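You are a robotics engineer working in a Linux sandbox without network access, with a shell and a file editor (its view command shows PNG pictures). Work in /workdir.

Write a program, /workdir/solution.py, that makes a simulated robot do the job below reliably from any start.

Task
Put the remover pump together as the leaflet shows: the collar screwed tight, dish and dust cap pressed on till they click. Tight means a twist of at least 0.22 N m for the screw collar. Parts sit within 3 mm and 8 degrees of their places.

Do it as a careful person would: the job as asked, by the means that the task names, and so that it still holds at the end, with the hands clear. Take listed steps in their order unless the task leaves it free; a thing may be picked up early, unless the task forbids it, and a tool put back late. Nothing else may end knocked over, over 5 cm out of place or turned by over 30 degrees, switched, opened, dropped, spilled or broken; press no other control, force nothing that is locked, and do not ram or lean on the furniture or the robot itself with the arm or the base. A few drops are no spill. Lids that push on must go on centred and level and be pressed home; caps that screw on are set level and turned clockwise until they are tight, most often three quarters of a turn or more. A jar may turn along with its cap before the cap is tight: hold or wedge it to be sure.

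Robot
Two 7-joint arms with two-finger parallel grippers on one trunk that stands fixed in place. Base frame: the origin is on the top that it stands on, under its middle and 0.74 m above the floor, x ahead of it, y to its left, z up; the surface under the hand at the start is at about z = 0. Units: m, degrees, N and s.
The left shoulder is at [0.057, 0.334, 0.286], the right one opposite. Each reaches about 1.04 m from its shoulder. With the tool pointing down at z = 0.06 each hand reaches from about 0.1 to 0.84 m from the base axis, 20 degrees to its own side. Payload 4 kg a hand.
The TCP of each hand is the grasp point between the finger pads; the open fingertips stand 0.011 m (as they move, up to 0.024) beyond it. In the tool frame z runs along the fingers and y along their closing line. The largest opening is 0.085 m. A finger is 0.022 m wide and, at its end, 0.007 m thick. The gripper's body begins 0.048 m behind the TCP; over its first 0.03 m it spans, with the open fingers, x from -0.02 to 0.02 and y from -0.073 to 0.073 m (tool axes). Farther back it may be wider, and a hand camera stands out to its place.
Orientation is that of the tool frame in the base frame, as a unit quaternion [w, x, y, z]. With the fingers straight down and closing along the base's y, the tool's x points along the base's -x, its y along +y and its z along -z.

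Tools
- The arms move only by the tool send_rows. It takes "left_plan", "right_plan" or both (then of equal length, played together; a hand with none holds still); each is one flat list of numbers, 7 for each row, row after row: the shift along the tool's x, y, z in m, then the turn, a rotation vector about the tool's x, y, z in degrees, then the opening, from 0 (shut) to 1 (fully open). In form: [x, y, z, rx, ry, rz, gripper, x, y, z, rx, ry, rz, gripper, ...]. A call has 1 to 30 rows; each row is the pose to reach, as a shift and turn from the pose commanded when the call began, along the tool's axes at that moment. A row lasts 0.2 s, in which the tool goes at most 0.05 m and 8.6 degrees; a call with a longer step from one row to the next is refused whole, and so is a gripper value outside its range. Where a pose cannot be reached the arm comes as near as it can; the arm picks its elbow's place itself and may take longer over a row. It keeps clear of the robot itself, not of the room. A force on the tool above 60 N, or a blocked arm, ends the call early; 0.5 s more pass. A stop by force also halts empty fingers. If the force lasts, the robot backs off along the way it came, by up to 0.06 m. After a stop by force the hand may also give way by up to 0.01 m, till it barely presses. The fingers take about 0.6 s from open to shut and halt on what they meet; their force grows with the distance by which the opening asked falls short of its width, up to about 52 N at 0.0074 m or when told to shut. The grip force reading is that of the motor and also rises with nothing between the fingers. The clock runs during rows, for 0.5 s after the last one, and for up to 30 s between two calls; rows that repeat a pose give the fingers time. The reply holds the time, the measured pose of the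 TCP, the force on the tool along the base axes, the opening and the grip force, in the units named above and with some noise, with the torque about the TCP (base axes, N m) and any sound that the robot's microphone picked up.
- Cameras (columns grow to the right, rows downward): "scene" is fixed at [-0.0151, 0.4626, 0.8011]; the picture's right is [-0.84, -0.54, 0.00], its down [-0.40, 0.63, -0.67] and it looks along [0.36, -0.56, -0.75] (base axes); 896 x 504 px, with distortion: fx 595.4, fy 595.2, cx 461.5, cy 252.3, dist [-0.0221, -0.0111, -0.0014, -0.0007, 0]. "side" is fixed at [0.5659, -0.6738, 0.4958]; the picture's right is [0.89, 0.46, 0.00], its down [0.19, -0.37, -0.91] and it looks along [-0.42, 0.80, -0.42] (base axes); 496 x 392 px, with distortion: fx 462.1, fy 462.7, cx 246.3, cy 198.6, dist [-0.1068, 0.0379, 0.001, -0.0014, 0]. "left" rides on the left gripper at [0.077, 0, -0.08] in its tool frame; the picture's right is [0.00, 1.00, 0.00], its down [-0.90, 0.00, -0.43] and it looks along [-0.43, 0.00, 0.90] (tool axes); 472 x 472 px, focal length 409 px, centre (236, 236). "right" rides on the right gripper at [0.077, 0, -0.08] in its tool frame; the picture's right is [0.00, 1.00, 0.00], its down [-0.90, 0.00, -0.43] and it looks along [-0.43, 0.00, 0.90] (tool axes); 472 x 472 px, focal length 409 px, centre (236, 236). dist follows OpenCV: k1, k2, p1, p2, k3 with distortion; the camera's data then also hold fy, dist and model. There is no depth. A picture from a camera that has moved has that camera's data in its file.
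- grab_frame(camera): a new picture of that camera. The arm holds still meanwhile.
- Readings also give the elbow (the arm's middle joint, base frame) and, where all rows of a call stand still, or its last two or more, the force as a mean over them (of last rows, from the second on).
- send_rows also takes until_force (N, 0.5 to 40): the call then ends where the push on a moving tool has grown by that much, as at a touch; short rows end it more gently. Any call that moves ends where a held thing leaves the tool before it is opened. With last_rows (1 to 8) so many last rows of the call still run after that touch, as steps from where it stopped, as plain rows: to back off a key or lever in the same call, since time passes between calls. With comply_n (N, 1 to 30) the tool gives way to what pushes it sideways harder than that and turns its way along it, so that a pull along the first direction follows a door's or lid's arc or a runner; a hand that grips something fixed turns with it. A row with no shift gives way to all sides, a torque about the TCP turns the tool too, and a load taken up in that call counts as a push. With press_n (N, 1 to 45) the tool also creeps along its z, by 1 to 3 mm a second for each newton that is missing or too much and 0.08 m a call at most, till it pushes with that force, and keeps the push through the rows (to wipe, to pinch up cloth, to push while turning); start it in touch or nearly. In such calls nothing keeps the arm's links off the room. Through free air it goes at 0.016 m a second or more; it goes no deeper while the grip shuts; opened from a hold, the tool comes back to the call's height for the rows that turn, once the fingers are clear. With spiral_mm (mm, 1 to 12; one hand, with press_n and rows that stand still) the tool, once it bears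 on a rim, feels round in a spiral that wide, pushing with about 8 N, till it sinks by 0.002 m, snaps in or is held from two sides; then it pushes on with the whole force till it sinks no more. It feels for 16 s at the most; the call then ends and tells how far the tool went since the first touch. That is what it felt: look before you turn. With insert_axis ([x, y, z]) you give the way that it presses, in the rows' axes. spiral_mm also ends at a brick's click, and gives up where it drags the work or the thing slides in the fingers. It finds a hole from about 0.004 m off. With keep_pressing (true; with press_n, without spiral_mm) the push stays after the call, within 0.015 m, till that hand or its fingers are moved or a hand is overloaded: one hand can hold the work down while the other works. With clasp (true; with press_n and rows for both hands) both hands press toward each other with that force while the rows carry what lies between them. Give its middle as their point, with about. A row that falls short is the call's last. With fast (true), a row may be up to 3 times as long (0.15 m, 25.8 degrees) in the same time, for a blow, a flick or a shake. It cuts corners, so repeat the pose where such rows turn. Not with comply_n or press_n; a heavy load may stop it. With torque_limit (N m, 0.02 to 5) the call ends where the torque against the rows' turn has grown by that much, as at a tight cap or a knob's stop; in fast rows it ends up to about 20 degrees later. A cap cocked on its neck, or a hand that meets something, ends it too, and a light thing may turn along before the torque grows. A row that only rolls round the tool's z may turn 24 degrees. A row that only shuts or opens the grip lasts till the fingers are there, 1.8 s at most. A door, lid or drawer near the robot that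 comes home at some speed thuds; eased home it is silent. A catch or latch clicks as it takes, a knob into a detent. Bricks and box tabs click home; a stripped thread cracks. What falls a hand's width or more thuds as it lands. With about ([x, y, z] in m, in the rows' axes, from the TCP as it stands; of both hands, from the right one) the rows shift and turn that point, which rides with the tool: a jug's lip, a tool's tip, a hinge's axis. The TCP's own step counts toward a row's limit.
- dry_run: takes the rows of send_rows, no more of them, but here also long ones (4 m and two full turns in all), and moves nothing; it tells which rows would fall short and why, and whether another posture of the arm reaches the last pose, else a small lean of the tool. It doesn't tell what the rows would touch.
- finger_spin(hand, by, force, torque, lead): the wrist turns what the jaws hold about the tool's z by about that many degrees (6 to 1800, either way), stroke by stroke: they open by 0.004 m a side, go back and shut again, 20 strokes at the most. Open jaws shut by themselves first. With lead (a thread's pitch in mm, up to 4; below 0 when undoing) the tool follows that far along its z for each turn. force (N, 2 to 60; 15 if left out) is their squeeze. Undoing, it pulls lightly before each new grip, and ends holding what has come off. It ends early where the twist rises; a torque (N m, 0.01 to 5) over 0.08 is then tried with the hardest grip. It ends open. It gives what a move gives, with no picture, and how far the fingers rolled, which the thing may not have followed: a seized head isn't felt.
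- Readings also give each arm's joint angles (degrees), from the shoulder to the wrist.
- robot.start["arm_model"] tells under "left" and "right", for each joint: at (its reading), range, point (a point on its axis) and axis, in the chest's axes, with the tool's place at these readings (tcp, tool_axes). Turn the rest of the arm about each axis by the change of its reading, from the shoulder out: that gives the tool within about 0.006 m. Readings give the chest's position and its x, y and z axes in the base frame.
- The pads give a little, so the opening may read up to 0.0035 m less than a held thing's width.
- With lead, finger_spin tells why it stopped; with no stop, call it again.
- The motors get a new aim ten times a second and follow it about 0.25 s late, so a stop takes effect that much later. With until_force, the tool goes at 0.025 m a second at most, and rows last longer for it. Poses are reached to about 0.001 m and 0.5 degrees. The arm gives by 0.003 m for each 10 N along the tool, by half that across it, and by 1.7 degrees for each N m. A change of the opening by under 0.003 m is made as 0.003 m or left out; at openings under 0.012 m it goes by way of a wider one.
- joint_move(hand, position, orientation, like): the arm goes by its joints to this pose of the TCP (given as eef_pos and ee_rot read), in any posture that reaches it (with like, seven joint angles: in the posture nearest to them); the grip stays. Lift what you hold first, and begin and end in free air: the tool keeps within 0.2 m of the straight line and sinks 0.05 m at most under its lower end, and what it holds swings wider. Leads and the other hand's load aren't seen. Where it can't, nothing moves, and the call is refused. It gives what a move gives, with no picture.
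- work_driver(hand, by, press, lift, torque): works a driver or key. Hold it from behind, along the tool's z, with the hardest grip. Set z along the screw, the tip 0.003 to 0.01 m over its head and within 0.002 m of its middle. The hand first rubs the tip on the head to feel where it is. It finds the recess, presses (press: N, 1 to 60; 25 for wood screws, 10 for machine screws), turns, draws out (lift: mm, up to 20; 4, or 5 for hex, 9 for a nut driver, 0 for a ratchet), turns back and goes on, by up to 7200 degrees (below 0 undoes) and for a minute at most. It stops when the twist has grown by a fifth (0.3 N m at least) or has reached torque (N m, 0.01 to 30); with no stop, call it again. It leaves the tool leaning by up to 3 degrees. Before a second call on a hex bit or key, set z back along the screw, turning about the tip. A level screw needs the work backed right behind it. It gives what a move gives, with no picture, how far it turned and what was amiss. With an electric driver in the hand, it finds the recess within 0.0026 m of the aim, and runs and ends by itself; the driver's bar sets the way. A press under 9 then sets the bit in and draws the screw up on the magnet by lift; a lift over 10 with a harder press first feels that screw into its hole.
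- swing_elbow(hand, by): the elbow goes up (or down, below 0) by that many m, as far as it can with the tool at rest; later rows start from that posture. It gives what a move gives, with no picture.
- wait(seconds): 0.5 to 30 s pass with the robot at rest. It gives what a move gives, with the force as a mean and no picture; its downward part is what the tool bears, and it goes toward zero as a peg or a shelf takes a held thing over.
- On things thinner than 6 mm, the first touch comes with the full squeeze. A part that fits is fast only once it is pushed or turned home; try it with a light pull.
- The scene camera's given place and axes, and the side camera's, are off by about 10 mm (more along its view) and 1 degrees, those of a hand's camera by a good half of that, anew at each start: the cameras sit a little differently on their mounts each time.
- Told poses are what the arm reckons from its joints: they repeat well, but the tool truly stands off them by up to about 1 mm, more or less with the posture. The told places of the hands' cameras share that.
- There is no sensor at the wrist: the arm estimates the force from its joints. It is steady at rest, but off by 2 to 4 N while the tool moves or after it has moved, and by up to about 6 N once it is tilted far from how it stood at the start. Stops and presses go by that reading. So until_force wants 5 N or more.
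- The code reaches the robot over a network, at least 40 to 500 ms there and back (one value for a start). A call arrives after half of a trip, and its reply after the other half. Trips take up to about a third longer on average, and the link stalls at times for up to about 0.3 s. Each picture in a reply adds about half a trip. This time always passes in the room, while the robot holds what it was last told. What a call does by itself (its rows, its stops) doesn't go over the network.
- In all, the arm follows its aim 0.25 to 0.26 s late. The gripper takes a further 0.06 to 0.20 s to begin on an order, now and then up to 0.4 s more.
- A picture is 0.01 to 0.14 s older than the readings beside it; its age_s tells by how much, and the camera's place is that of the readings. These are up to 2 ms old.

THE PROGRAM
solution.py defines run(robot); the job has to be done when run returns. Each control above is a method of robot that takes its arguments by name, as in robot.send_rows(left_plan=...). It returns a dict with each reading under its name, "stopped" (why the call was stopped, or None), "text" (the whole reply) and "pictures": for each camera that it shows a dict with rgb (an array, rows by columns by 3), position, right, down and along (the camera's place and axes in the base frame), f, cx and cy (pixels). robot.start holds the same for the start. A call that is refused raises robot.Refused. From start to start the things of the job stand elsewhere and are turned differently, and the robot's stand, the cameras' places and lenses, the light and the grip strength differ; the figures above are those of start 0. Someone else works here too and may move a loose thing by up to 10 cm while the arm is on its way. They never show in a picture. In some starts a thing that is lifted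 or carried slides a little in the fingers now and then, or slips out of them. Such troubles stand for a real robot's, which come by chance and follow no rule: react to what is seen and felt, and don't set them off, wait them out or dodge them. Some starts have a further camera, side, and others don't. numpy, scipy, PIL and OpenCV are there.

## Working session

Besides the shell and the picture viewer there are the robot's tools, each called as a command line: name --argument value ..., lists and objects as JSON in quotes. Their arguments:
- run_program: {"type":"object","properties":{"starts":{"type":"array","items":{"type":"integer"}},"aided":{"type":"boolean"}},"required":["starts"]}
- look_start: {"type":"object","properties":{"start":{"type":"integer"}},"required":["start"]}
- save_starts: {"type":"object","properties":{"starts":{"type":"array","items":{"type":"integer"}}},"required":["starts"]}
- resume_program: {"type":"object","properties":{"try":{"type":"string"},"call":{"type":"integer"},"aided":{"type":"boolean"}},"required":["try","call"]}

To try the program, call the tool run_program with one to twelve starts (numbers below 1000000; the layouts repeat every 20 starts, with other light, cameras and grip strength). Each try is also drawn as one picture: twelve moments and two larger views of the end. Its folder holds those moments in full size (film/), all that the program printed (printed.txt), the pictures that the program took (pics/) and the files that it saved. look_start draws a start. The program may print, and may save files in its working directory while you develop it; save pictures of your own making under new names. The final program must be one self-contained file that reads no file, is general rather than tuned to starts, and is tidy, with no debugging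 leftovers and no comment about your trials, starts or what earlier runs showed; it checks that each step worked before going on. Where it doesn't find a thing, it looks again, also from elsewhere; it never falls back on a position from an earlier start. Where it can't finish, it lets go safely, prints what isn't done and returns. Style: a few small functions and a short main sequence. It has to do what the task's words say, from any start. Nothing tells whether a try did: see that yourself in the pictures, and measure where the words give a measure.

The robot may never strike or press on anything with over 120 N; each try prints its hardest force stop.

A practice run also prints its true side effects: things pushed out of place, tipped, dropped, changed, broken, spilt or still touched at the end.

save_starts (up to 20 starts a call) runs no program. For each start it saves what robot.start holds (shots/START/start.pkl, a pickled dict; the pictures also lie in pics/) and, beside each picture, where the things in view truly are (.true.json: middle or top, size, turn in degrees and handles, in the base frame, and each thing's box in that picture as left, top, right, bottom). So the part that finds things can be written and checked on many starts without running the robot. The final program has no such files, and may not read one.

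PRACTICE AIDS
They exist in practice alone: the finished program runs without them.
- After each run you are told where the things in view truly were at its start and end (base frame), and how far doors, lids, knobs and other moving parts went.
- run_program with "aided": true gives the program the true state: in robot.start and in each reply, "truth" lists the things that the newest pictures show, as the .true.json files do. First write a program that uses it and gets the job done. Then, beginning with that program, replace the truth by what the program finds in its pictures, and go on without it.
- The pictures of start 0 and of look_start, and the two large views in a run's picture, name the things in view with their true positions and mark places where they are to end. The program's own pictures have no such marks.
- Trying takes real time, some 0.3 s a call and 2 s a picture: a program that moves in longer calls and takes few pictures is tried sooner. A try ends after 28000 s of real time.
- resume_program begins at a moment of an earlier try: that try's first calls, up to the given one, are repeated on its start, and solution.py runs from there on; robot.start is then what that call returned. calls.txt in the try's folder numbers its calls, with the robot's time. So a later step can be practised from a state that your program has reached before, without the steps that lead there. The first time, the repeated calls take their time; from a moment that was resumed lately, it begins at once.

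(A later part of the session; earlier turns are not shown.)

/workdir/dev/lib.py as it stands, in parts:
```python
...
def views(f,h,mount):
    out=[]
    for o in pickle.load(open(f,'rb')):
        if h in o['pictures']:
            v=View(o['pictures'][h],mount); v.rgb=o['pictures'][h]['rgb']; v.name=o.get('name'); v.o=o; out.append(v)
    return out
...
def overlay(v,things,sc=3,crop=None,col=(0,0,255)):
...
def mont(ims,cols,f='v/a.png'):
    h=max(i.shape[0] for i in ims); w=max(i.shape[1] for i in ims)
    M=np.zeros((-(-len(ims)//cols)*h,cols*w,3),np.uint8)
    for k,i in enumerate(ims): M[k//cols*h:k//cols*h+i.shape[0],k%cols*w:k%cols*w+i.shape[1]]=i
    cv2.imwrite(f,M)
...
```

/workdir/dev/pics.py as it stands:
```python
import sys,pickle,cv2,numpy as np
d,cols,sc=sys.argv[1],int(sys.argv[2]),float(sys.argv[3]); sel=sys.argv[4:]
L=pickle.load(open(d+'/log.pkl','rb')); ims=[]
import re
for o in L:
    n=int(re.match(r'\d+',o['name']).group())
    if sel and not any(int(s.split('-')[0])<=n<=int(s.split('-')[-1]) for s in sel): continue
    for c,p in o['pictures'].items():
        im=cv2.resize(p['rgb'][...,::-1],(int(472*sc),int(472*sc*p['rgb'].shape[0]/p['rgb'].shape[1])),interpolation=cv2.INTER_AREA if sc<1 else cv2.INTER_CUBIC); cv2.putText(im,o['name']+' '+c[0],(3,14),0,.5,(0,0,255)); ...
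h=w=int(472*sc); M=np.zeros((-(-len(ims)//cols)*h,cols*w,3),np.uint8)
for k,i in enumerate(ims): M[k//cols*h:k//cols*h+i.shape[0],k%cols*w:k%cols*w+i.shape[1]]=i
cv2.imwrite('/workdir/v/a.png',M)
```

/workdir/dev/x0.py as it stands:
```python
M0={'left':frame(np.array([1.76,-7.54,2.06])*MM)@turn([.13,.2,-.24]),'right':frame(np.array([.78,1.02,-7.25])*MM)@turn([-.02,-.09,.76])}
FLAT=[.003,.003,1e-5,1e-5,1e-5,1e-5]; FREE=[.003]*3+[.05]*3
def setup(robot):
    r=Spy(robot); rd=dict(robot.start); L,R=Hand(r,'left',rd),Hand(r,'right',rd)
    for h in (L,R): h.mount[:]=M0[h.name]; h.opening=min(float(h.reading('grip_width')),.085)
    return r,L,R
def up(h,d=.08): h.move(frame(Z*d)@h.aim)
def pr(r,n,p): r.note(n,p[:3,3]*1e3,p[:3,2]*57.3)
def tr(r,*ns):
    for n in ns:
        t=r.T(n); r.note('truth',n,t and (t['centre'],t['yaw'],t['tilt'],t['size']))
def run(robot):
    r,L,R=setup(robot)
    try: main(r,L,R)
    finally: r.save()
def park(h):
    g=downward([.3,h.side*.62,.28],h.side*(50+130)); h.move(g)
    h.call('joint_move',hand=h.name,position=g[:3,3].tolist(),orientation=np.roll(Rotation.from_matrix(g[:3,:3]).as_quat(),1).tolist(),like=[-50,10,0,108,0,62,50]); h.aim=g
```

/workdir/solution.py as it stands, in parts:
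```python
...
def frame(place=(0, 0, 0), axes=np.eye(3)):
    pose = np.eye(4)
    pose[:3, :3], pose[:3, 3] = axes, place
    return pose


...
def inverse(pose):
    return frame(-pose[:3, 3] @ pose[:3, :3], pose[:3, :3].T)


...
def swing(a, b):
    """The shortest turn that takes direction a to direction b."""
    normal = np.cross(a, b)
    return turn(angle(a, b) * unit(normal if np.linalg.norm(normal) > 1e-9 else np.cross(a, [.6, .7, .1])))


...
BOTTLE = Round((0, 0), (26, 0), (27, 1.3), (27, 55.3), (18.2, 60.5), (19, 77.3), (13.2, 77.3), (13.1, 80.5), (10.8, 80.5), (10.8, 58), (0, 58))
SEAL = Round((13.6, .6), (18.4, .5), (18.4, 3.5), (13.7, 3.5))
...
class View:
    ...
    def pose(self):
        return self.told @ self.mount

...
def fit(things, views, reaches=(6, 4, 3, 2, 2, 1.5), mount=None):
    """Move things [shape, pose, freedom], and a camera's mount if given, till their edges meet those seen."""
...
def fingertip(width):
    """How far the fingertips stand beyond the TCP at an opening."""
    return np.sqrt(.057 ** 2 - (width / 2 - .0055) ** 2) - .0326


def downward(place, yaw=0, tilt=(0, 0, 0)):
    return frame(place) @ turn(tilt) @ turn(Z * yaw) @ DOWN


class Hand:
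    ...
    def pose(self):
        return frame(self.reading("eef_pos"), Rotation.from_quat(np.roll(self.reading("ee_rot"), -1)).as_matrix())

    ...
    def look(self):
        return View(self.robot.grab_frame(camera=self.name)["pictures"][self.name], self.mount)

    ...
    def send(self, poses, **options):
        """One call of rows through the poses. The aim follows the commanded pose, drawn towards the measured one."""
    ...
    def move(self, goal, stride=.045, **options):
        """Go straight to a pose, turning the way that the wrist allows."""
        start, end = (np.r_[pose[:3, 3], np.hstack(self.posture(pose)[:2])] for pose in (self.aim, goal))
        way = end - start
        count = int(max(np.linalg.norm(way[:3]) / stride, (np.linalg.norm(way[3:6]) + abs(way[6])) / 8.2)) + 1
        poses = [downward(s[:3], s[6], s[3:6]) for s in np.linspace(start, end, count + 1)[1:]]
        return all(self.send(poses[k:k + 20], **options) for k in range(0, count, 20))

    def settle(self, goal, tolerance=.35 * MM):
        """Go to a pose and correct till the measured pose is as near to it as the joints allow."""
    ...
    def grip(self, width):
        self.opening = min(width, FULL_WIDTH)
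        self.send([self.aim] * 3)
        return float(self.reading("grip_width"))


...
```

```bash
cd /workdir && cut -c1-150 runs/010_start0/trace.txt | grep -v picture; echo; grep -v picture runs/011_start0/trace.txt | cut -c1-600; python3 dev/pics.py runs/010_start0 5 .7; cp v/a.png v/b.png;  python3 dev/pics.py runs/011_start0 5 .7
```

```text
1 l t=3.0 p=[235.3 81.2 138.9] F=[0.5 1.1 2.3] M=[0.14 0.14 -0.03] w=48.5/0.1   q=[32 17 -27 125 12 40 14]
2 l t=4.2 p=[234.3 81.7 37.9] F=[-0.3 0.3 2.4] M=[0.13 -0.26 -0.1] w=48.5/0.0   q=[42 31 -15 132 25 18 2]
3 l t=5.6 p=[235.0 81.1 38.1] F=[0.1 -0.9 0.6] M=[0.31 -0.14 -0.09] w=33.7/0.5   q=[42 31 -15 132 25 18 2]
5 l t=6.6 p=[235.0 81.2 52.9] F=[0.4 -1.9 0.0] M=[0.41 -0.02 -0.19] w=34.0/0.7   q=[40 29 -18 131 24 22 3]
## truth seal ([0.235, 0.081, 0.034], -83.0, 1, [0.037, 0.037, 0.004])
7 l t=8.0 p=[235.3 80.7 44.3] F=[-0.2 0.8 19.7] M=[0.4 0.26 -0.02] w=34.0/2.2   q=[42 30 -16 131 25 20 2]
8 l t=10.2 p=[235.0 80.7 44.6] F=[0.8 -1.5 1.4] M=[0.34 0.22 -0.04] w=48.5/0.0   q=[42 30 -16 131 25 20 2]
9 l t=11.1 p=[235.5 81.7 32.8] F=[0.2 0.1 1.8] M=[0.11 0.03 -0.22] w=48.5/0.0   q=[43 32 -14 132 26 17 1]
10 l t=12.7 p=[235.0 82.2 33.2] F=[-2.1 0.0 3.7] M=[0.12 -0.16 -0.19] w=30.0/1.5   q=[43 32 -14 132 26 17 1]
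12 l t=13.7 p=[235.6 81.3 47.7] F=[0.3 0.7 -0.6] M=[0.0 -0.03 -0.25] w=29.6/0.2   q=[41 30 -16 132 24 20 2]
## truth seal ([0.236, 0.08, 0.031], -83.0, 0, [0.037, 0.037, 0.004])
14 l t=14.8 p=[235.8 81.5 39.0] F=[-0.6 -0.5 4.7] M=[0.3 -0.13 -0.01] w=29.6/1.3   q=[42 31 -15 132 25 19 2]
15 l t=16.2 p=[235.8 81.4 38.8] F=[-0.6 -0.9 2.9] M=[0.24 -0.24 -0.02] w=48.5/0.0   q=[42 31 -15 131 25 19 2]
16 l t=17.0 p=[235.8 81.4 38.8] F=[-0.5 -0.8 3.1] M=[0.24 -0.23 -0.03] w=48.5/0.0   q=[42 31 -15 131 25 19 2]
17 l t=18.6 p=[235.3 81.3 38.7] F=[0.1 -0.5 1.6] M=[0.31 -0.06 -0.1] w=25.9/1.6   q=[42 31 -15 132 26 18 2]
19 l t=19.6 p=[235.4 80.7 53.8] F=[-0.9 -0.7 -0.7] M=[0.2 -0.03 -0.08] w=25.9/1.8   q=[40 29 -18 131 24 21 3]
## truth seal ([0.236, 0.08, 0.035], -84.0, 0, [0.037, 0.037, 0.004])
21 l t=20.9 p=[234.8 81.3 39.2] F=[-0.3 -1.2 0.8] M=[0.45 0.06 0.08] w=25.9/1.3   q=[42 31 -15 132 26 18 2]
22 l t=22.3 p=[235.6 80.9 39.4] F=[-0.3 -0.2 1.1] M=[0.26 0.12 0.13] w=47.7/0.2   q=[42 31 -15 132 25 19 2]
23 l t=23.1 p=[235.0 80.7 59.0] F=[-0.6 -0.2 -2.1] M=[0.14 0.01 -0.15] w=47.7/0.1   q=[40 28 -19 131 23 23 4]
## seal [236.11  81.42  18.  ] [ 0.   0.  57.3]
25 l t=24.9 p=[234.6 81.4 58.7] F=[-0.9 -0.5 -1.8] M=[0.21 -0.1 -0.14] w=17.8/0.0   q=[39 28 -19 131 23 23 4]
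26 l t=25.7 p=[223.4 80.0 51.9] F=[0.3 -0.2 1.1] M=[0.22 0.03 0.0] w=17.8/0.0   q=[43 29 -17 132 24 21 1]
28 l t=27.4 p=[223.3 79.9 42.8] F=[-0.2 -1.3 1.6] M=[0.37 0.02 0.04] w=17.8/0.0 {'until_force': 6}  q=[44 30 -16 132 25 19 0]
30 l t=28.9 p=[223.2 80.0 42.6] F=[-0.3 -1.2 1.0] M=[0.35 -0.01 0.03] w=10.7/0.0   q=[44 30 -16 133 25 19 0]
32 l t=30.3 p=[223.2 80.1 42.6] F=[-0.4 -1.2 1.1] M=[0.35 -0.03 0.03] w=10.0/13.8   q=[44 30 -16 133 25 19 0]
34 l t=31.2 p=[223.2 79.6 57.9] F=[0.4 -0.3 -0.8] M=[0.35 0.24 -0.14] w=10.0/14.5   q=[42 28 -18 132 23 22 2]
## truth seal ([0.236, 0.081, 0.035], -82.0, 0, [0.037, 0.037, 0.004])

1 l t=158.2 p=[325.4 1.2 114.9] F=[0.7 0.1 10.0] M=[0.34 0.29 -0.01] w=46.2/35.8 {'press_n': 12}  q=[20 37 -46 107 36 50 86]
## truth collar ([0.326, 0.001, 0.101], 92.0, 0, [0.047, 0.047, 0.031])
## truth bottle ([0.326, 0.001, 0.05], -83.0, 0, [0.054, 0.054, 0.081])
## truth barrel None
## truth plunger ([0.326, 0.002, 0.109], -84.0, 0, [0.014, 0.014, 0.032])
3 l t=161.2 p=[325.5 -0.1 112.4] F=[-0.2 1.9 19.9] M=[0.12 0.2 0.23] w=46.2/30.2 {'press_n': 20 'torque_limit': 0.3}  q=[11 47 -65 107 52 59 151]
## truth collar ([0.326, 0.0, 0.1], 10.0, 0, [0.047, 0.047, 0.031])
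## truth bottle ([0.326, 0.0, 0.05], -84.0, 0, [0.054, 0.054, 0.081])
## truth barrel None
## truth plunger ([0.326, 0.001, 0.109], -84.0, 0, [0.014, 0.014, 0.032])
5 l t=193.7 p=[324.1 -0.2 112.9] F=[0.3 0.4 2.1] M=[0.08 0.16 0.17] w=68.4/0.1 {'by': 360 'force': 15 'torque': 0.3 'lead': 3} ['fingers rolled: 360.0' 'strokes: 3'] q=[11 47 -65 107 51 59 152]
## truth collar ([0.326, 0.001, 0.1], 9.0, 0, [0.047, 0.047, 0.031])
## truth bottle ([0.326, 0.001, 0.051], -36.0, 0, [0.054, 0.054, 0.081])
## truth barrel None
## truth plunger ([0.327, 0.002, 0.109], -37.0, 0, [0.014, 0.014, 0.032])
7 l t=226.3 p=[322.3 0.6 114.5] F=[-0.1 -0.1 0.7] M=[0.14 0.06 -0.07] w=68.4/0.0 {'by': 360 'force': 15 'torque': 0.3 'lead': 3} ['fingers rolled: 360.0' 'strokes: 3'] q=[12 47 -65 107 51 59 152]
## truth collar ([0.325, 0.002, 0.099], 9.0, 0, [0.047, 0.047, 0.031])
## truth bottle ([0.325, 0.002, 0.051], 37.0, 0, [0.054, 0.054, 0.081])
## truth barrel None
## truth plunger ([0.326, 0.001, 0.109], 35.0, 1, [0.014, 0.014, 0.032])
9 l t=258.9 p=[322.1 0.7 115.5] F=[-1.1 -0.7 0.5] M=[0.21 -0.04 -0.11] w=68.4/0.1 {'by': 360 'force': 15 'torque': 0.3 'lead': 3} ['fingers rolled: 360.0' 'strokes: 3'] q=[12 46 -64 107 51 59 152]
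## truth collar ([0.325, 0.001, 0.099], 8.0, 0, [0.047, 0.047, 0.031])
## truth bottle ([0.325, 0.001, 0.051], 107.0, 0, [0.054, 0.054, 0.081])
## truth barrel None
## truth plunger ([0.326, 0.0, 0.109], 106.0, 0, [0.014, 0.014, 0.032])
```

View /workdir/v/b.png

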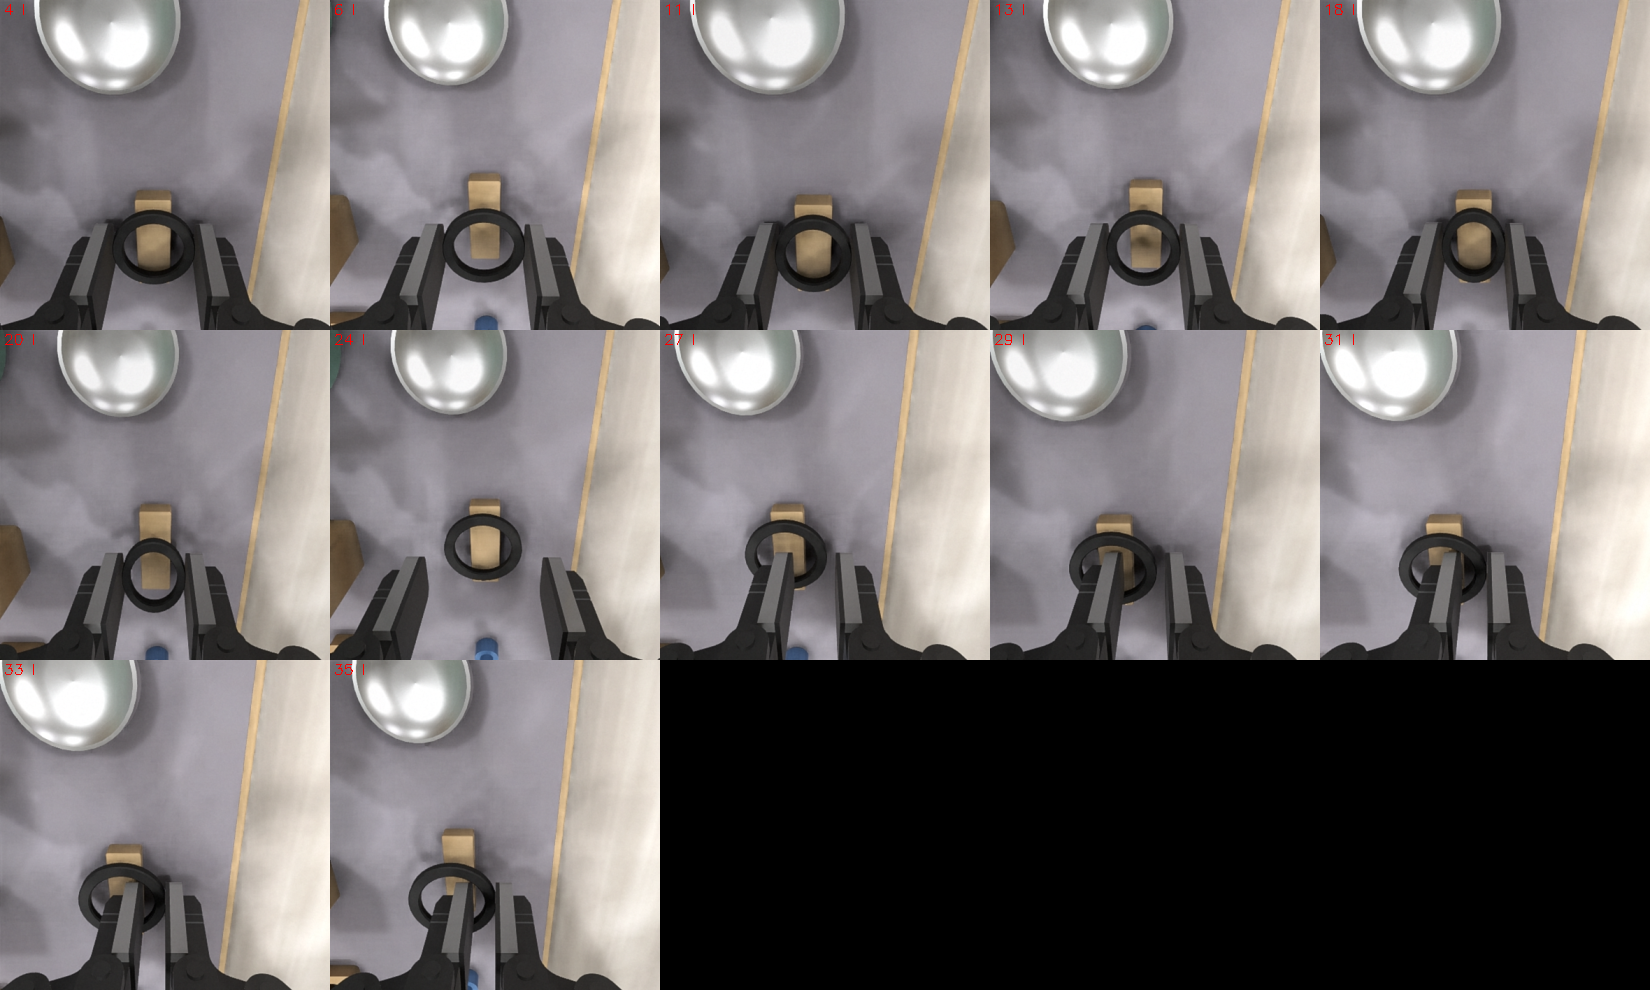

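View /workdir/v/a.png

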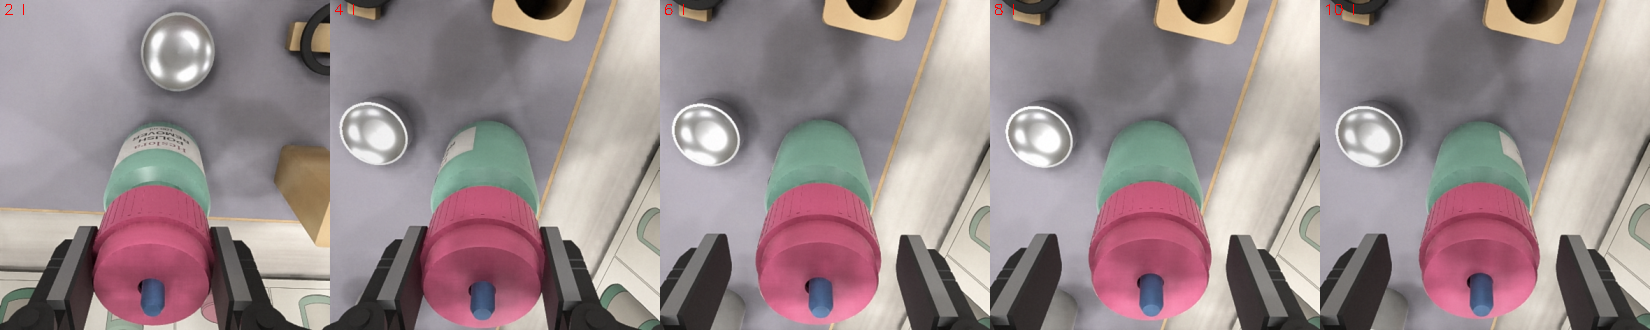

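```bash
cd /workdir && cat > dev/x4.py <<'EOF'
def main(r,L,R):
    L.opening=.007
    bottle=frame([.3256,.0014,.0105]); s=frame([.2361,.0812,.0335]); held=inverse(L.pose)@s
    def over(H,h,b): 
        p=H.pose@held; p=swing(p[:3,2],Z)@frame(axes=p[:3,:3]); p[:3,3]=b[:3,3]+Z*h; return p@inverse(held)
    up(L,.08); L.move(over(L,.086,bottle)); v=L.look()
    bottle,s=fit([[BOTTLE,bottle,FLAT],[SEAL,L.pose@held,FREE]],[v]); held=inverse(L.pose)@s; pr(r,'held',held); pr(r,'bottle',bottle)
    g=over(L,.083,bottle); L.settle(frame(OFF)@g); v=L.look(); pr(r,'seal',L.pose@held)
    L.move(frame(-Z*.008)@L.aim,stride=.001,until_force=5); L.look(); pr(r,'seal',L.pose@held); tr(r,'seal')
    L.grip(.016); L.look(); tr(r,'seal'); up(L,.02); v=L.look(); tr(r,'seal','bottle')
    pr(r,'seal',fit([[SEAL,frame(Z*.078)@bottle,FREE]],[v])[0])
EOF
mk(){ cat src/[a-e]_*.py dev/spy.py dev/x0.py dev/x4.py > solution.py; echo "OFF=np.array($1)*MM" >> solution.py; }; mk "[0,0,0]"
```

```text
(no output)
```

resume_program --try "010_start0" --call 35 --aided true

```text
start 0: the program ran to its end; ended at 40 s after 11 calls; force stops 0; side effects: none; picture: runs/012_start0/film.png
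truly, at the start (base frame, m): neck seal middle [0.236, 0.081, 0.02], turned -83.0 degrees; pump barrel middle [0.25, 0.212, 0.019], turned 69.0 degrees; coil spring middle [0.274, -0.05, 0.024], turned 60.0 degrees; pump plunger middle [0.226, 0.16, 0.026], turned -83.0 degrees; screw collar middle [0.381, 0.103, 0.021], turned 92.0 degrees; pump dish middle [0.256, 0.0, 0.018], turned 13.0 degrees; dust cap middle [0.309, -0.107, 0.03], turned 167.0 degrees; ribbon reel middle [0.618, -0.286, 0.015], turned 7.0 degrees; remover pump leaflet middle [0.538, 0.005, 0.133], turned -82.0 degrees; ribbon reel middle [0.594, -0.42, 0.015], turned 7.0 degrees; pump bottle middle [0.326, 0.001, 0.051], turned -83.0 degrees; wrapping paper pack middle [0.522, 0.458, 0.016], turned -80.0 degrees; small work board middle [0.286, -0.004, 0.037], turned -83.0 degrees
truly, at the end (base frame, m): neck seal middle [0.325, 0.0, 0.092], turned -78.0 degrees; pump barrel middle [0.25, 0.212, 0.019], turned 69.0 degrees; coil spring middle [0.274, -0.05, 0.024], turned 60.0 degrees; pump plunger middle [0.226, 0.16, 0.026], turned -83.0 degrees; screw collar middle [0.381, 0.103, 0.021], turned 92.0 degrees; pump dish middle [0.257, 0.0, 0.018], turned 13.0 degrees; dust cap middle [0.309, -0.107, 0.03], turned 167.0 degrees; pump bottle middle [0.326, 0.001, 0.051], turned -83.0 degrees; small work board middle [0.286, -0.004, 0.037], turned -83.0 degrees; remover pump leaflet middle [0.538, 0.005, 0.133], turned -82.0 degrees; ribbon reel middle [0.618, -0.286, 0.015], turned 7.0 degrees; ribbon reel middle [0.594, -0.42, 0.015], turned 7.0 degrees
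```

```bash
cd /workdir && sed -i 's/^OFF=.*/OFF=np.array([0,1.5,0])*MM/' solution.py
```

```text
(no output)
```

resume_program --try "010_start0" --call 35 --aided true

```text
start 0: the program ran to its end; ended at 40 s after 11 calls; force stops 0; side effects: none; picture: runs/013_start0/film.png
truly, at the start (base frame, m): neck seal middle [0.236, 0.081, 0.02], turned -83.0 degrees; pump barrel middle [0.25, 0.212, 0.019], turned 69.0 degrees; coil spring middle [0.274, -0.05, 0.024], turned 60.0 degrees; pump plunger middle [0.226, 0.16, 0.026], turned -83.0 degrees; screw collar middle [0.381, 0.103, 0.021], turned 92.0 degrees; pump dish middle [0.256, 0.0, 0.018], turned 13.0 degrees; dust cap middle [0.309, -0.107, 0.03], turned 167.0 degrees; ribbon reel middle [0.618, -0.286, 0.015], turned 7.0 degrees; remover pump leaflet middle [0.538, 0.005, 0.133], turned -82.0 degrees; ribbon reel middle [0.594, -0.42, 0.015], turned 7.0 degrees; pump bottle middle [0.326, 0.001, 0.051], turned -83.0 degrees; wrapping paper pack middle [0.522, 0.458, 0.016], turned -80.0 degrees; small work board middle [0.286, -0.004, 0.037], turned -83.0 degrees
truly, at the end (base frame, m): neck seal middle [0.326, 0.002, 0.092], turned -78.0 degrees; pump barrel middle [0.25, 0.212, 0.019], turned 69.0 degrees; coil spring middle [0.274, -0.05, 0.024], turned 60.0 degrees; pump plunger middle [0.226, 0.16, 0.026], turned -83.0 degrees; screw collar middle [0.381, 0.103, 0.021], turned 92.0 degrees; pump dish middle [0.257, 0.0, 0.018], turned 13.0 degrees; dust cap middle [0.309, -0.107, 0.03], turned 167.0 degrees; pump bottle middle [0.326, 0.001, 0.051], turned -83.0 degrees; small work board middle [0.286, -0.004, 0.037], turned -83.0 degrees; remover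 pump leaflet middle [0.538, 0.005, 0.133], turned -82.0 degrees; ribbon reel middle [0.618, -0.286, 0.015], turned 7.0 degrees; ribbon reel middle [0.594, -0.42, 0.015], turned 7.0 degrees
```

```bash
cd /workdir && for d in 012 013; do grep -v picture runs/${d}_start0/trace.txt | cut -c1-110; done; python3 dev/pics.py runs/012_start0 5 .7; cp v/a.png v/b.png;  python3 dev/pics.py runs/013_start0 5 .7; python3 -c "
import cv2,numpy as np
a=np.vstack([cv2.imread('v/b.png')[100:],cv2.imread('v/a.png')[100:]]); cv2.imwrite('v/a.png',a)"
```

```text
1 l t=32.4 p=[222.9 80.2 138.4] F=[0.8 -2.7 0.6] M=[0.66 0.07 -0.26] w=10.0/14.0   q=[32 16 -29 126 12 39 12]
2 l t=33.6 p=[312.8 0.3 120.2] F=[-1.9 -0.1 -0.7] M=[0.23 -0.08 0.02] w=10.0/13.9   q=[34 31 -25 107 17 46 14]
## held [ -0.62 -13.51  24.86] [ -0.11   0.39 -57.3 ]
## bottle [325.53   1.67  10.5 ] [ 0.   0.  57.3]
4 l t=34.6 p=[312.4 -0.9 119.0] F=[-0.8 0.2 1.0] M=[0.23 0.07 0.15] w=10.0/13.7   q=[34 31 -25 107 17 45 13]
## seal [325.74   1.39  94.15] [-0.39 -0.1  57.3 ]
6 l t=36.9 p=[312.3 -1.0 114.8] F=[0.8 -0.2 1.9] M=[0.32 0.32 0.1] w=10.0/14.0 {'until_force': 5} ["stopped in
## seal [325.61   1.25  89.92] [-0.32 -0.02 57.3 ]
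## truth seal ([0.326, 0.0, 0.092], -82.0, 0, [0.037, 0.037, 0.004])
8 l t=38.4 p=[312.3 -1.0 114.8] F=[-0.3 -0.2 0.2] M=[0.32 0.13 -0.01] w=16.3/0.1   q=[35 31 -24 107 18 44 13]
## truth seal ([0.325, 0.0, 0.092], -78.0, 5, [0.037, 0.037, 0.004])
10 l t=39.4 p=[312.0 -0.3 135.2] F=[1.2 -0.8 -1.3] M=[0.41 0.37 -0.11] w=16.3/0.1   q=[34 29 -25 106 16 48 14]
## truth seal ([0.325, 0.0, 0.092], -78.0, 5, [0.037, 0.037, 0.004])
## truth bottle ([0.326, 0.001, 0.051], -83.0, 0, [0.054, 0.054, 0.081])
## seal [325.07   0.55  89.28] [-0.96 -2.05 57.26]
1 l t=32.4 p=[223.0 80.0 138.2] F=[0.8 -2.7 0.6] M=[0.66 0.07 -0.26] w=10.0/14.1   q=[32 16 -29 126 12 39 12]
2 l t=33.6 p=[312.7 0.4 120.0] F=[-2.3 0.0 -0.2] M=[0.2 -0.16 0.04] w=10.0/13.7   q=[34 31 -25 107 17 46 14]
## held [ -0.4  -13.97  24.78] [  0.1    0.34 -57.3 ]
## bottle [326.22   1.44  10.5 ] [ 0.   0.  57.3]
4 l t=34.6 p=[312.5 0.8 117.9] F=[-0.4 -0.2 1.8] M=[0.29 0.11 0.13] w=10.0/13.8   q=[34 31 -25 107 17 45 13]
## seal [326.33   2.85  93.12] [-0.32 -0.14 57.3 ]
6 l t=37.0 p=[312.5 0.4 114.8] F=[-0.4 -1.0 2.3] M=[0.42 0.16 0.03] w=10.0/13.5 {'until_force': 5} ["stopped i
## seal [326.32   2.52  90.02] [-0.31 -0.3  57.3 ]
## truth seal ([0.326, 0.002, 0.093], -82.0, 0, [0.037, 0.037, 0.004])
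8 l t=38.6 p=[312.6 0.4 114.7] F=[0.3 -0.9 1.3] M=[0.45 0.25 0.0] w=16.3/0.0   q=[34 31 -24 107 18 44 13]
## truth seal ([0.326, 0.002, 0.092], -78.0, 3, [0.037, 0.037, 0.004])
10 l t=39.5 p=[312.2 1.1 135.0] F=[-0.5 -2.0 -0.5] M=[0.54 0.02 -0.06] w=16.3/0.1   q=[34 29 -25 106 16 47 14]
## truth seal ([0.326, 0.002, 0.092], -78.0, 3, [0.037, 0.037, 0.004])
## truth bottle ([0.326, 0.001, 0.051], -83.0, 0, [0.054, 0.054, 0.081])
## seal [325.62   2.85  88.28] [-0.41  2.25 57.25]
```

View /workdir/v/a.png

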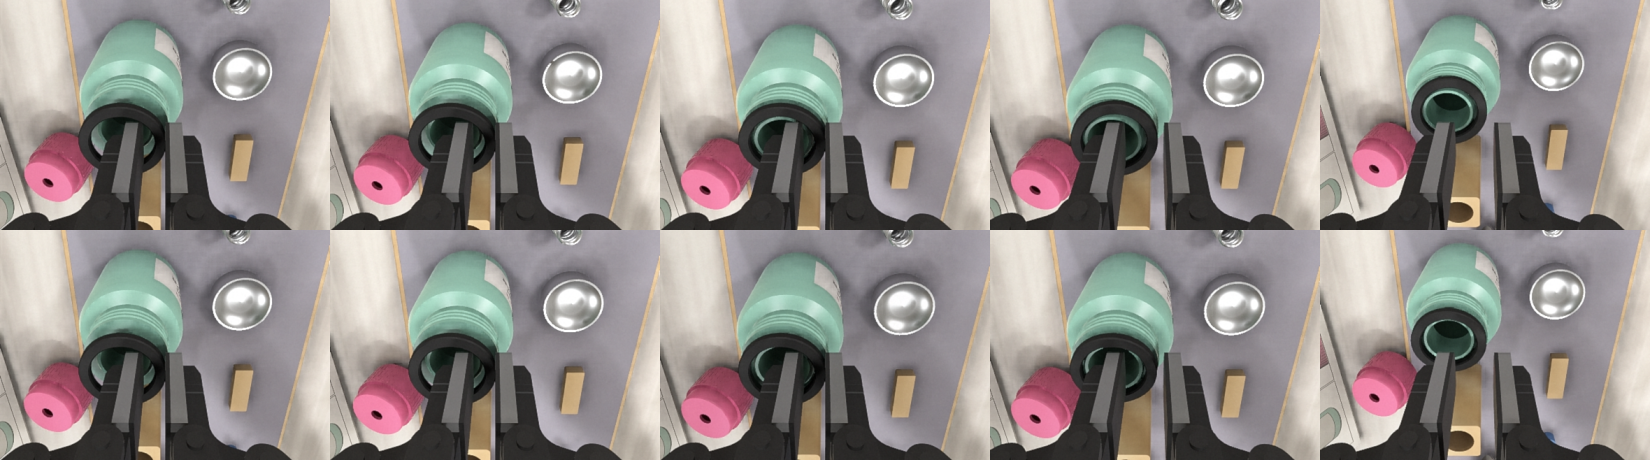

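```bash
cd /workdir && cat > dev/x5.py <<'EOF'
def main(r,L,R):
    bottle=frame([.3258,.0013,.0105]); L.grip(.05)
    for yaw in (97,7,97):
        g=downward(bottle[:3,3]+Z*(.073+fingertip(.037)),yaw)
        L.move(frame(Z*.012)@g); L.move(g); L.look(); L.grip(.034); L.look(); tr(r,'seal','bottle'); L.grip(.05); L.look(); tr(r,'seal','bottle')
EOF
cat src/[a-e]_*.py dev/spy.py dev/x0.py dev/x5.py > solution.py
```

```text
(no output)
```

resume_program --try "013_start0" --call 46 --aided true

```text
start 0: the program ran to its end; ended at 60 s after 22 calls; force stops 0; side effects: none; picture: runs/014_start0/film.png
truly, at the start (base frame, m): neck seal middle [0.236, 0.081, 0.02], turned -83.0 degrees; pump barrel middle [0.25, 0.212, 0.019], turned 69.0 degrees; coil spring middle [0.274, -0.05, 0.024], turned 60.0 degrees; pump plunger middle [0.226, 0.16, 0.026], turned -83.0 degrees; screw collar middle [0.381, 0.103, 0.021], turned 92.0 degrees; pump dish middle [0.256, 0.0, 0.018], turned 13.0 degrees; dust cap middle [0.309, -0.107, 0.03], turned 167.0 degrees; ribbon reel middle [0.618, -0.286, 0.015], turned 7.0 degrees; remover pump leaflet middle [0.538, 0.005, 0.133], turned -82.0 degrees; ribbon reel middle [0.594, -0.42, 0.015], turned 7.0 degrees; pump bottle middle [0.326, 0.001, 0.051], turned -83.0 degrees; wrapping paper pack middle [0.522, 0.458, 0.016], turned -80.0 degrees; small work board middle [0.286, -0.004, 0.037], turned -83.0 degrees
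truly, at the end (base frame, m): neck seal middle [0.326, 0.002, 0.092], turned -78.0 degrees; pump barrel middle [0.25, 0.212, 0.019], turned 69.0 degrees; coil spring middle [0.274, -0.05, 0.024], turned 60.0 degrees; pump plunger middle [0.226, 0.16, 0.026], turned -83.0 degrees; screw collar middle [0.381, 0.103, 0.021], turned 92.0 degrees; pump dish middle [0.257, 0.0, 0.018], turned 13.0 degrees; dust cap middle [0.309, -0.107, 0.03], turned 167.0 degrees; pump bottle middle [0.326, 0.001, 0.051], turned -83.0 degrees; small work board middle [0.286, -0.004, 0.037], turned -83.0 degrees; remover pump leaflet middle [0.538, 0.005, 0.133], turned -82.0 degrees; ribbon reel middle [0.618, -0.286, 0.015], turned 7.0 degrees; ribbon reel middle [0.594, -0.42, 0.015], turned 7.0 degrees
```

```bash
cd /workdir && grep -v picture runs/014_start0/trace.txt | cut -c1-100;  python3 - <<'EOF'
exec(open('dev/lib.py').read())
V=views('runs/014_start0/log.pkl','left',np.eye(4))
mont([overlay(v,[],2.2,([.3258,.0013,.085],105)) for v in V[:6]],3)
EOF
```

```text
1 l t=41.3 p=[312.5 1.5 134.9] F=[-0.2 0.6 0.0] M=[0.16 0.01 -0.03] w=50.3/0.0   q=[33 29 -26 106 16
2 l t=42.1 p=[326.0 1.4 118.0] F=[-2.0 -0.3 0.4] M=[0.23 -0.28 -0.03] w=50.3/0.1   q=[33 31 -24 106 
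3 l t=42.9 p=[325.5 1.2 106.1] F=[-0.2 -1.8 1.5] M=[0.42 0.04 0.08] w=50.3/0.0   q=[34 32 -24 107 18
5 l t=44.5 p=[325.5 1.2 106.0] F=[-0.2 -1.9 1.6] M=[0.44 0.03 0.08] w=38.1/19.9   q=[34 32 -24 107 1
## truth seal ([0.326, 0.002, 0.092], -78.0, 3, [0.037, 0.037, 0.004])
## truth bottle ([0.326, 0.001, 0.051], -83.0, 0, [0.054, 0.054, 0.081])
7 l t=46.0 p=[325.5 1.2 106.0] F=[-0.3 -1.9 1.4] M=[0.43 0.03 0.08] w=50.0/0.0   q=[34 32 -24 107 18
## truth seal ([0.326, 0.002, 0.092], -78.0, 3, [0.037, 0.037, 0.004])
## truth bottle ([0.326, 0.001, 0.051], -83.0, 0, [0.054, 0.054, 0.081])
9 l t=49.0 p=[326.2 1.2 118.9] F=[-0.4 -2.5 -0.8] M=[0.47 0.07 -0.02] w=50.0/0.1   q=[18 39 -49 105 
10 l t=49.8 p=[325.2 1.1 106.4] F=[0.6 -0.1 0.9] M=[0.18 0.21 0.09] w=50.0/0.0   q=[19 40 -48 106 37
12 l t=51.5 p=[325.2 1.3 106.6] F=[0.5 0.2 1.0] M=[0.13 0.2 0.1] w=38.1/20.4   q=[19 40 -48 106 37 5
## truth seal ([0.326, 0.001, 0.092], -78.0, 3, [0.037, 0.037, 0.004])
## truth bottle ([0.326, 0.001, 0.051], -83.0, 0, [0.054, 0.054, 0.081])
14 l t=53.1 p=[325.2 1.3 106.6] F=[0.5 0.0 0.8] M=[0.17 0.2 0.1] w=50.0/0.0   q=[19 40 -48 106 37 50
## truth seal ([0.326, 0.002, 0.092], -78.0, 3, [0.037, 0.037, 0.004])
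## truth bottle ([0.326, 0.001, 0.051], -83.0, 0, [0.054, 0.054, 0.081])
16 l t=56.0 p=[326.5 1.3 118.8] F=[-0.6 0.0 -0.9] M=[0.13 -0.03 -0.08] w=50.0/0.1   q=[33 31 -24 106
17 l t=56.8 p=[325.5 1.0 106.4] F=[-0.5 -0.3 0.4] M=[0.22 0.08 0.1] w=50.0/0.0   q=[34 32 -24 106 18
19 l t=58.5 p=[325.8 1.3 106.5] F=[-0.6 -0.1 0.7] M=[0.2 0.07 0.08] w=38.1/19.7   q=[34 32 -24 106 1
## truth seal ([0.326, 0.002, 0.092], -78.0, 3, [0.037, 0.037, 0.004])
## truth bottle ([0.326, 0.001, 0.051], -83.0, 0, [0.054, 0.054, 0.081])
21 l t=60.1 p=[325.8 1.3 106.4] F=[-0.3 0.2 0.6] M=[0.16 0.1 0.08] w=50.0/0.1   q=[34 32 -24 106 18 
## truth seal ([0.326, 0.002, 0.092], -78.0, 3, [0.037, 0.037, 0.004])
## truth bottle ([0.326, 0.001, 0.051], -83.0, 0, [0.054, 0.054, 0.081])
```

View /workdir/v/a.png

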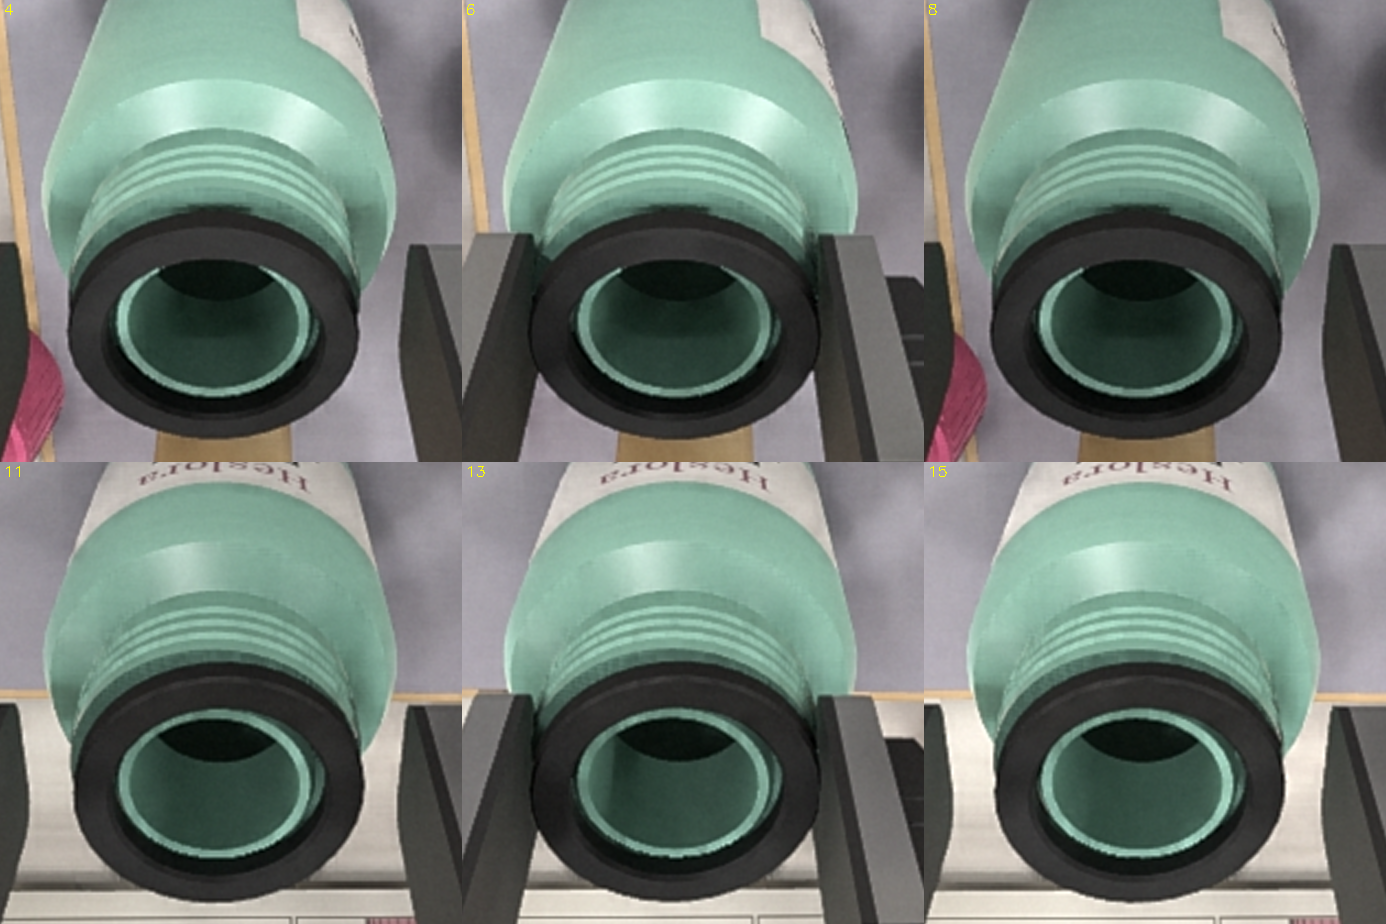

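```bash
cd /workdir && cat > dev/x5.py <<'EOF'
def main(r,L,R):
    bottle=frame([.3258,.0013,.0105]); up(L,.015); L.grip(.028)
    g=downward(bottle[:3,3]+Z*(.087+fingertip(.028)),97); L.move(g); L.look()
    for kw in (dict(press_n=8),dict(press_n=25),dict(press_n=15,spiral_mm=2)):
        L.send([L.aim]*10,**kw); L.look(); tr(r,'seal','bottle'); L.aim=L.pose; L.move(g); L.look(); tr(r,'seal','bottle')
EOF
cat src/[a-e]_*.py dev/spy.py dev/x0.py dev/x5.py > solution.py
```

```text
(no output)
```

resume_program --try "013_start0" --call 46 --aided true

```text
start 0: the program ran to its end; ended at 68 s after 16 calls; force stops 0; side effects: none; picture: runs/015_start0/film.png
truly, at the start (base frame, m): neck seal middle [0.236, 0.081, 0.02], turned -83.0 degrees; pump barrel middle [0.25, 0.212, 0.019], turned 69.0 degrees; coil spring middle [0.274, -0.05, 0.024], turned 60.0 degrees; pump plunger middle [0.226, 0.16, 0.026], turned -83.0 degrees; screw collar middle [0.381, 0.103, 0.021], turned 92.0 degrees; pump dish middle [0.256, 0.0, 0.018], turned 13.0 degrees; dust cap middle [0.309, -0.107, 0.03], turned 167.0 degrees; ribbon reel middle [0.618, -0.286, 0.015], turned 7.0 degrees; remover pump leaflet middle [0.538, 0.005, 0.133], turned -82.0 degrees; ribbon reel middle [0.594, -0.42, 0.015], turned 7.0 degrees; pump bottle middle [0.326, 0.001, 0.051], turned -83.0 degrees; wrapping paper pack middle [0.522, 0.458, 0.016], turned -80.0 degrees; small work board middle [0.286, -0.004, 0.037], turned -83.0 degrees
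truly, at the end (base frame, m): neck seal middle [0.326, 0.001, 0.09], turned -78.0 degrees; pump barrel middle [0.25, 0.212, 0.019], turned 69.0 degrees; coil spring middle [0.274, -0.05, 0.024], turned 60.0 degrees; pump plunger middle [0.226, 0.16, 0.026], turned -83.0 degrees; screw collar middle [0.382, 0.103, 0.021], turned 92.0 degrees; pump dish middle [0.257, 0.0, 0.018], turned 13.0 degrees; dust cap middle [0.309, -0.107, 0.03], turned 167.0 degrees; pump bottle middle [0.326, 0.0, 0.051], turned -82.0 degrees; small work board middle [0.286, -0.004, 0.037], turned -83.0 degrees; remover pump leaflet middle [0.538, 0.005, 0.133], turned -82.0 degrees; ribbon reel middle [0.618, -0.286, 0.015], turned 7.0 degrees; ribbon reel middle [0.594, -0.42, 0.015], turned 7.0 degrees
```

```bash
cd /workdir && grep -v picture runs/015_start0/trace.txt | sed 's/ q=.*//; s/, \[0.0[35].*//' | cut -c1-400;  python3 - <<'EOF'
exec(open('dev/lib.py').read())
V=views('runs/015_start0/log.pkl','left',np.eye(4))
mont([overlay(v,[],2,([.3258,.0013,.085],90)) for v in V],4)
EOF
```

```text
1 l t=40.5 p=[312.2 1.2 150.0] F=[-0.5 0.3 -0.9] M=[0.01 -0.01 0.01] w=16.3/0.0  
2 l t=41.9 p=[312.3 1.2 149.8] F=[-0.1 1.0 0.3] M=[-0.09 0.02 0.01] w=28.5/0.0  
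3 l t=42.7 p=[326.3 1.3 120.6] F=[-0.7 -0.2 1.1] M=[0.17 -0.17 0.14] w=28.5/0.0  
5 l t=45.5 p=[326.3 1.1 116.1] F=[-1.7 -0.7 8.4] M=[0.24 -0.2 0.18] w=28.5/0.2 {'press_n': 8} 
## truth seal ([0.326, 0.002, 0.091], -78.0, 1
## truth bottle ([0.326, 0.001, 0.051], -83.0, 0
7 l t=46.5 p=[325.4 1.6 118.6] F=[-1.2 1.0 -1.3] M=[-0.08 -0.12 0.11] w=28.5/0.0  
## truth seal ([0.326, 0.002, 0.091], -78.0, 1
## truth bottle ([0.326, 0.001, 0.051], -83.0, 0
9 l t=49.2 p=[326.2 0.4 114.9] F=[-3.4 4.5 26.7] M=[-0.01 0.08 0.04] w=28.9/2.2 {'press_n': 25} 
## truth seal ([0.326, 0.0, 0.09], -78.0, 0
## truth bottle ([0.326, 0.0, 0.05], -83.0, 0
11 l t=50.1 p=[325.9 0.7 115.0] F=[-0.3 0.0 10.6] M=[-0.07 -0.11 0.06] w=28.5/1.0  
## truth seal ([0.326, 0.001, 0.09], -78.0, 0
## truth bottle ([0.326, 0.001, 0.05], -83.0, 0
13 l t=67.1 p=[325.4 -0.1 115.5] F=[0.5 1.7 7.8] M=[0.44 0.03 -0.22] w=28.9/2.4 {'press_n': 15 'spiral_mm': 2} ['the left tool went since the first touch: [-0.0006 -0.0007 0.0005]']
## truth seal ([0.325, -0.001, 0.09], -77.0, 1
## truth bottle ([0.326, 0.0, 0.051], -82.0, 1
15 l t=68.0 p=[324.7 1.0 117.3] F=[-0.2 0.2 0.0] M=[0.25 -0.05 -0.05] w=28.5/0.0  
## truth seal ([0.326, 0.001, 0.09], -78.0, 0
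## truth bottle ([0.326, 0.0, 0.051], -82.0, 0
```

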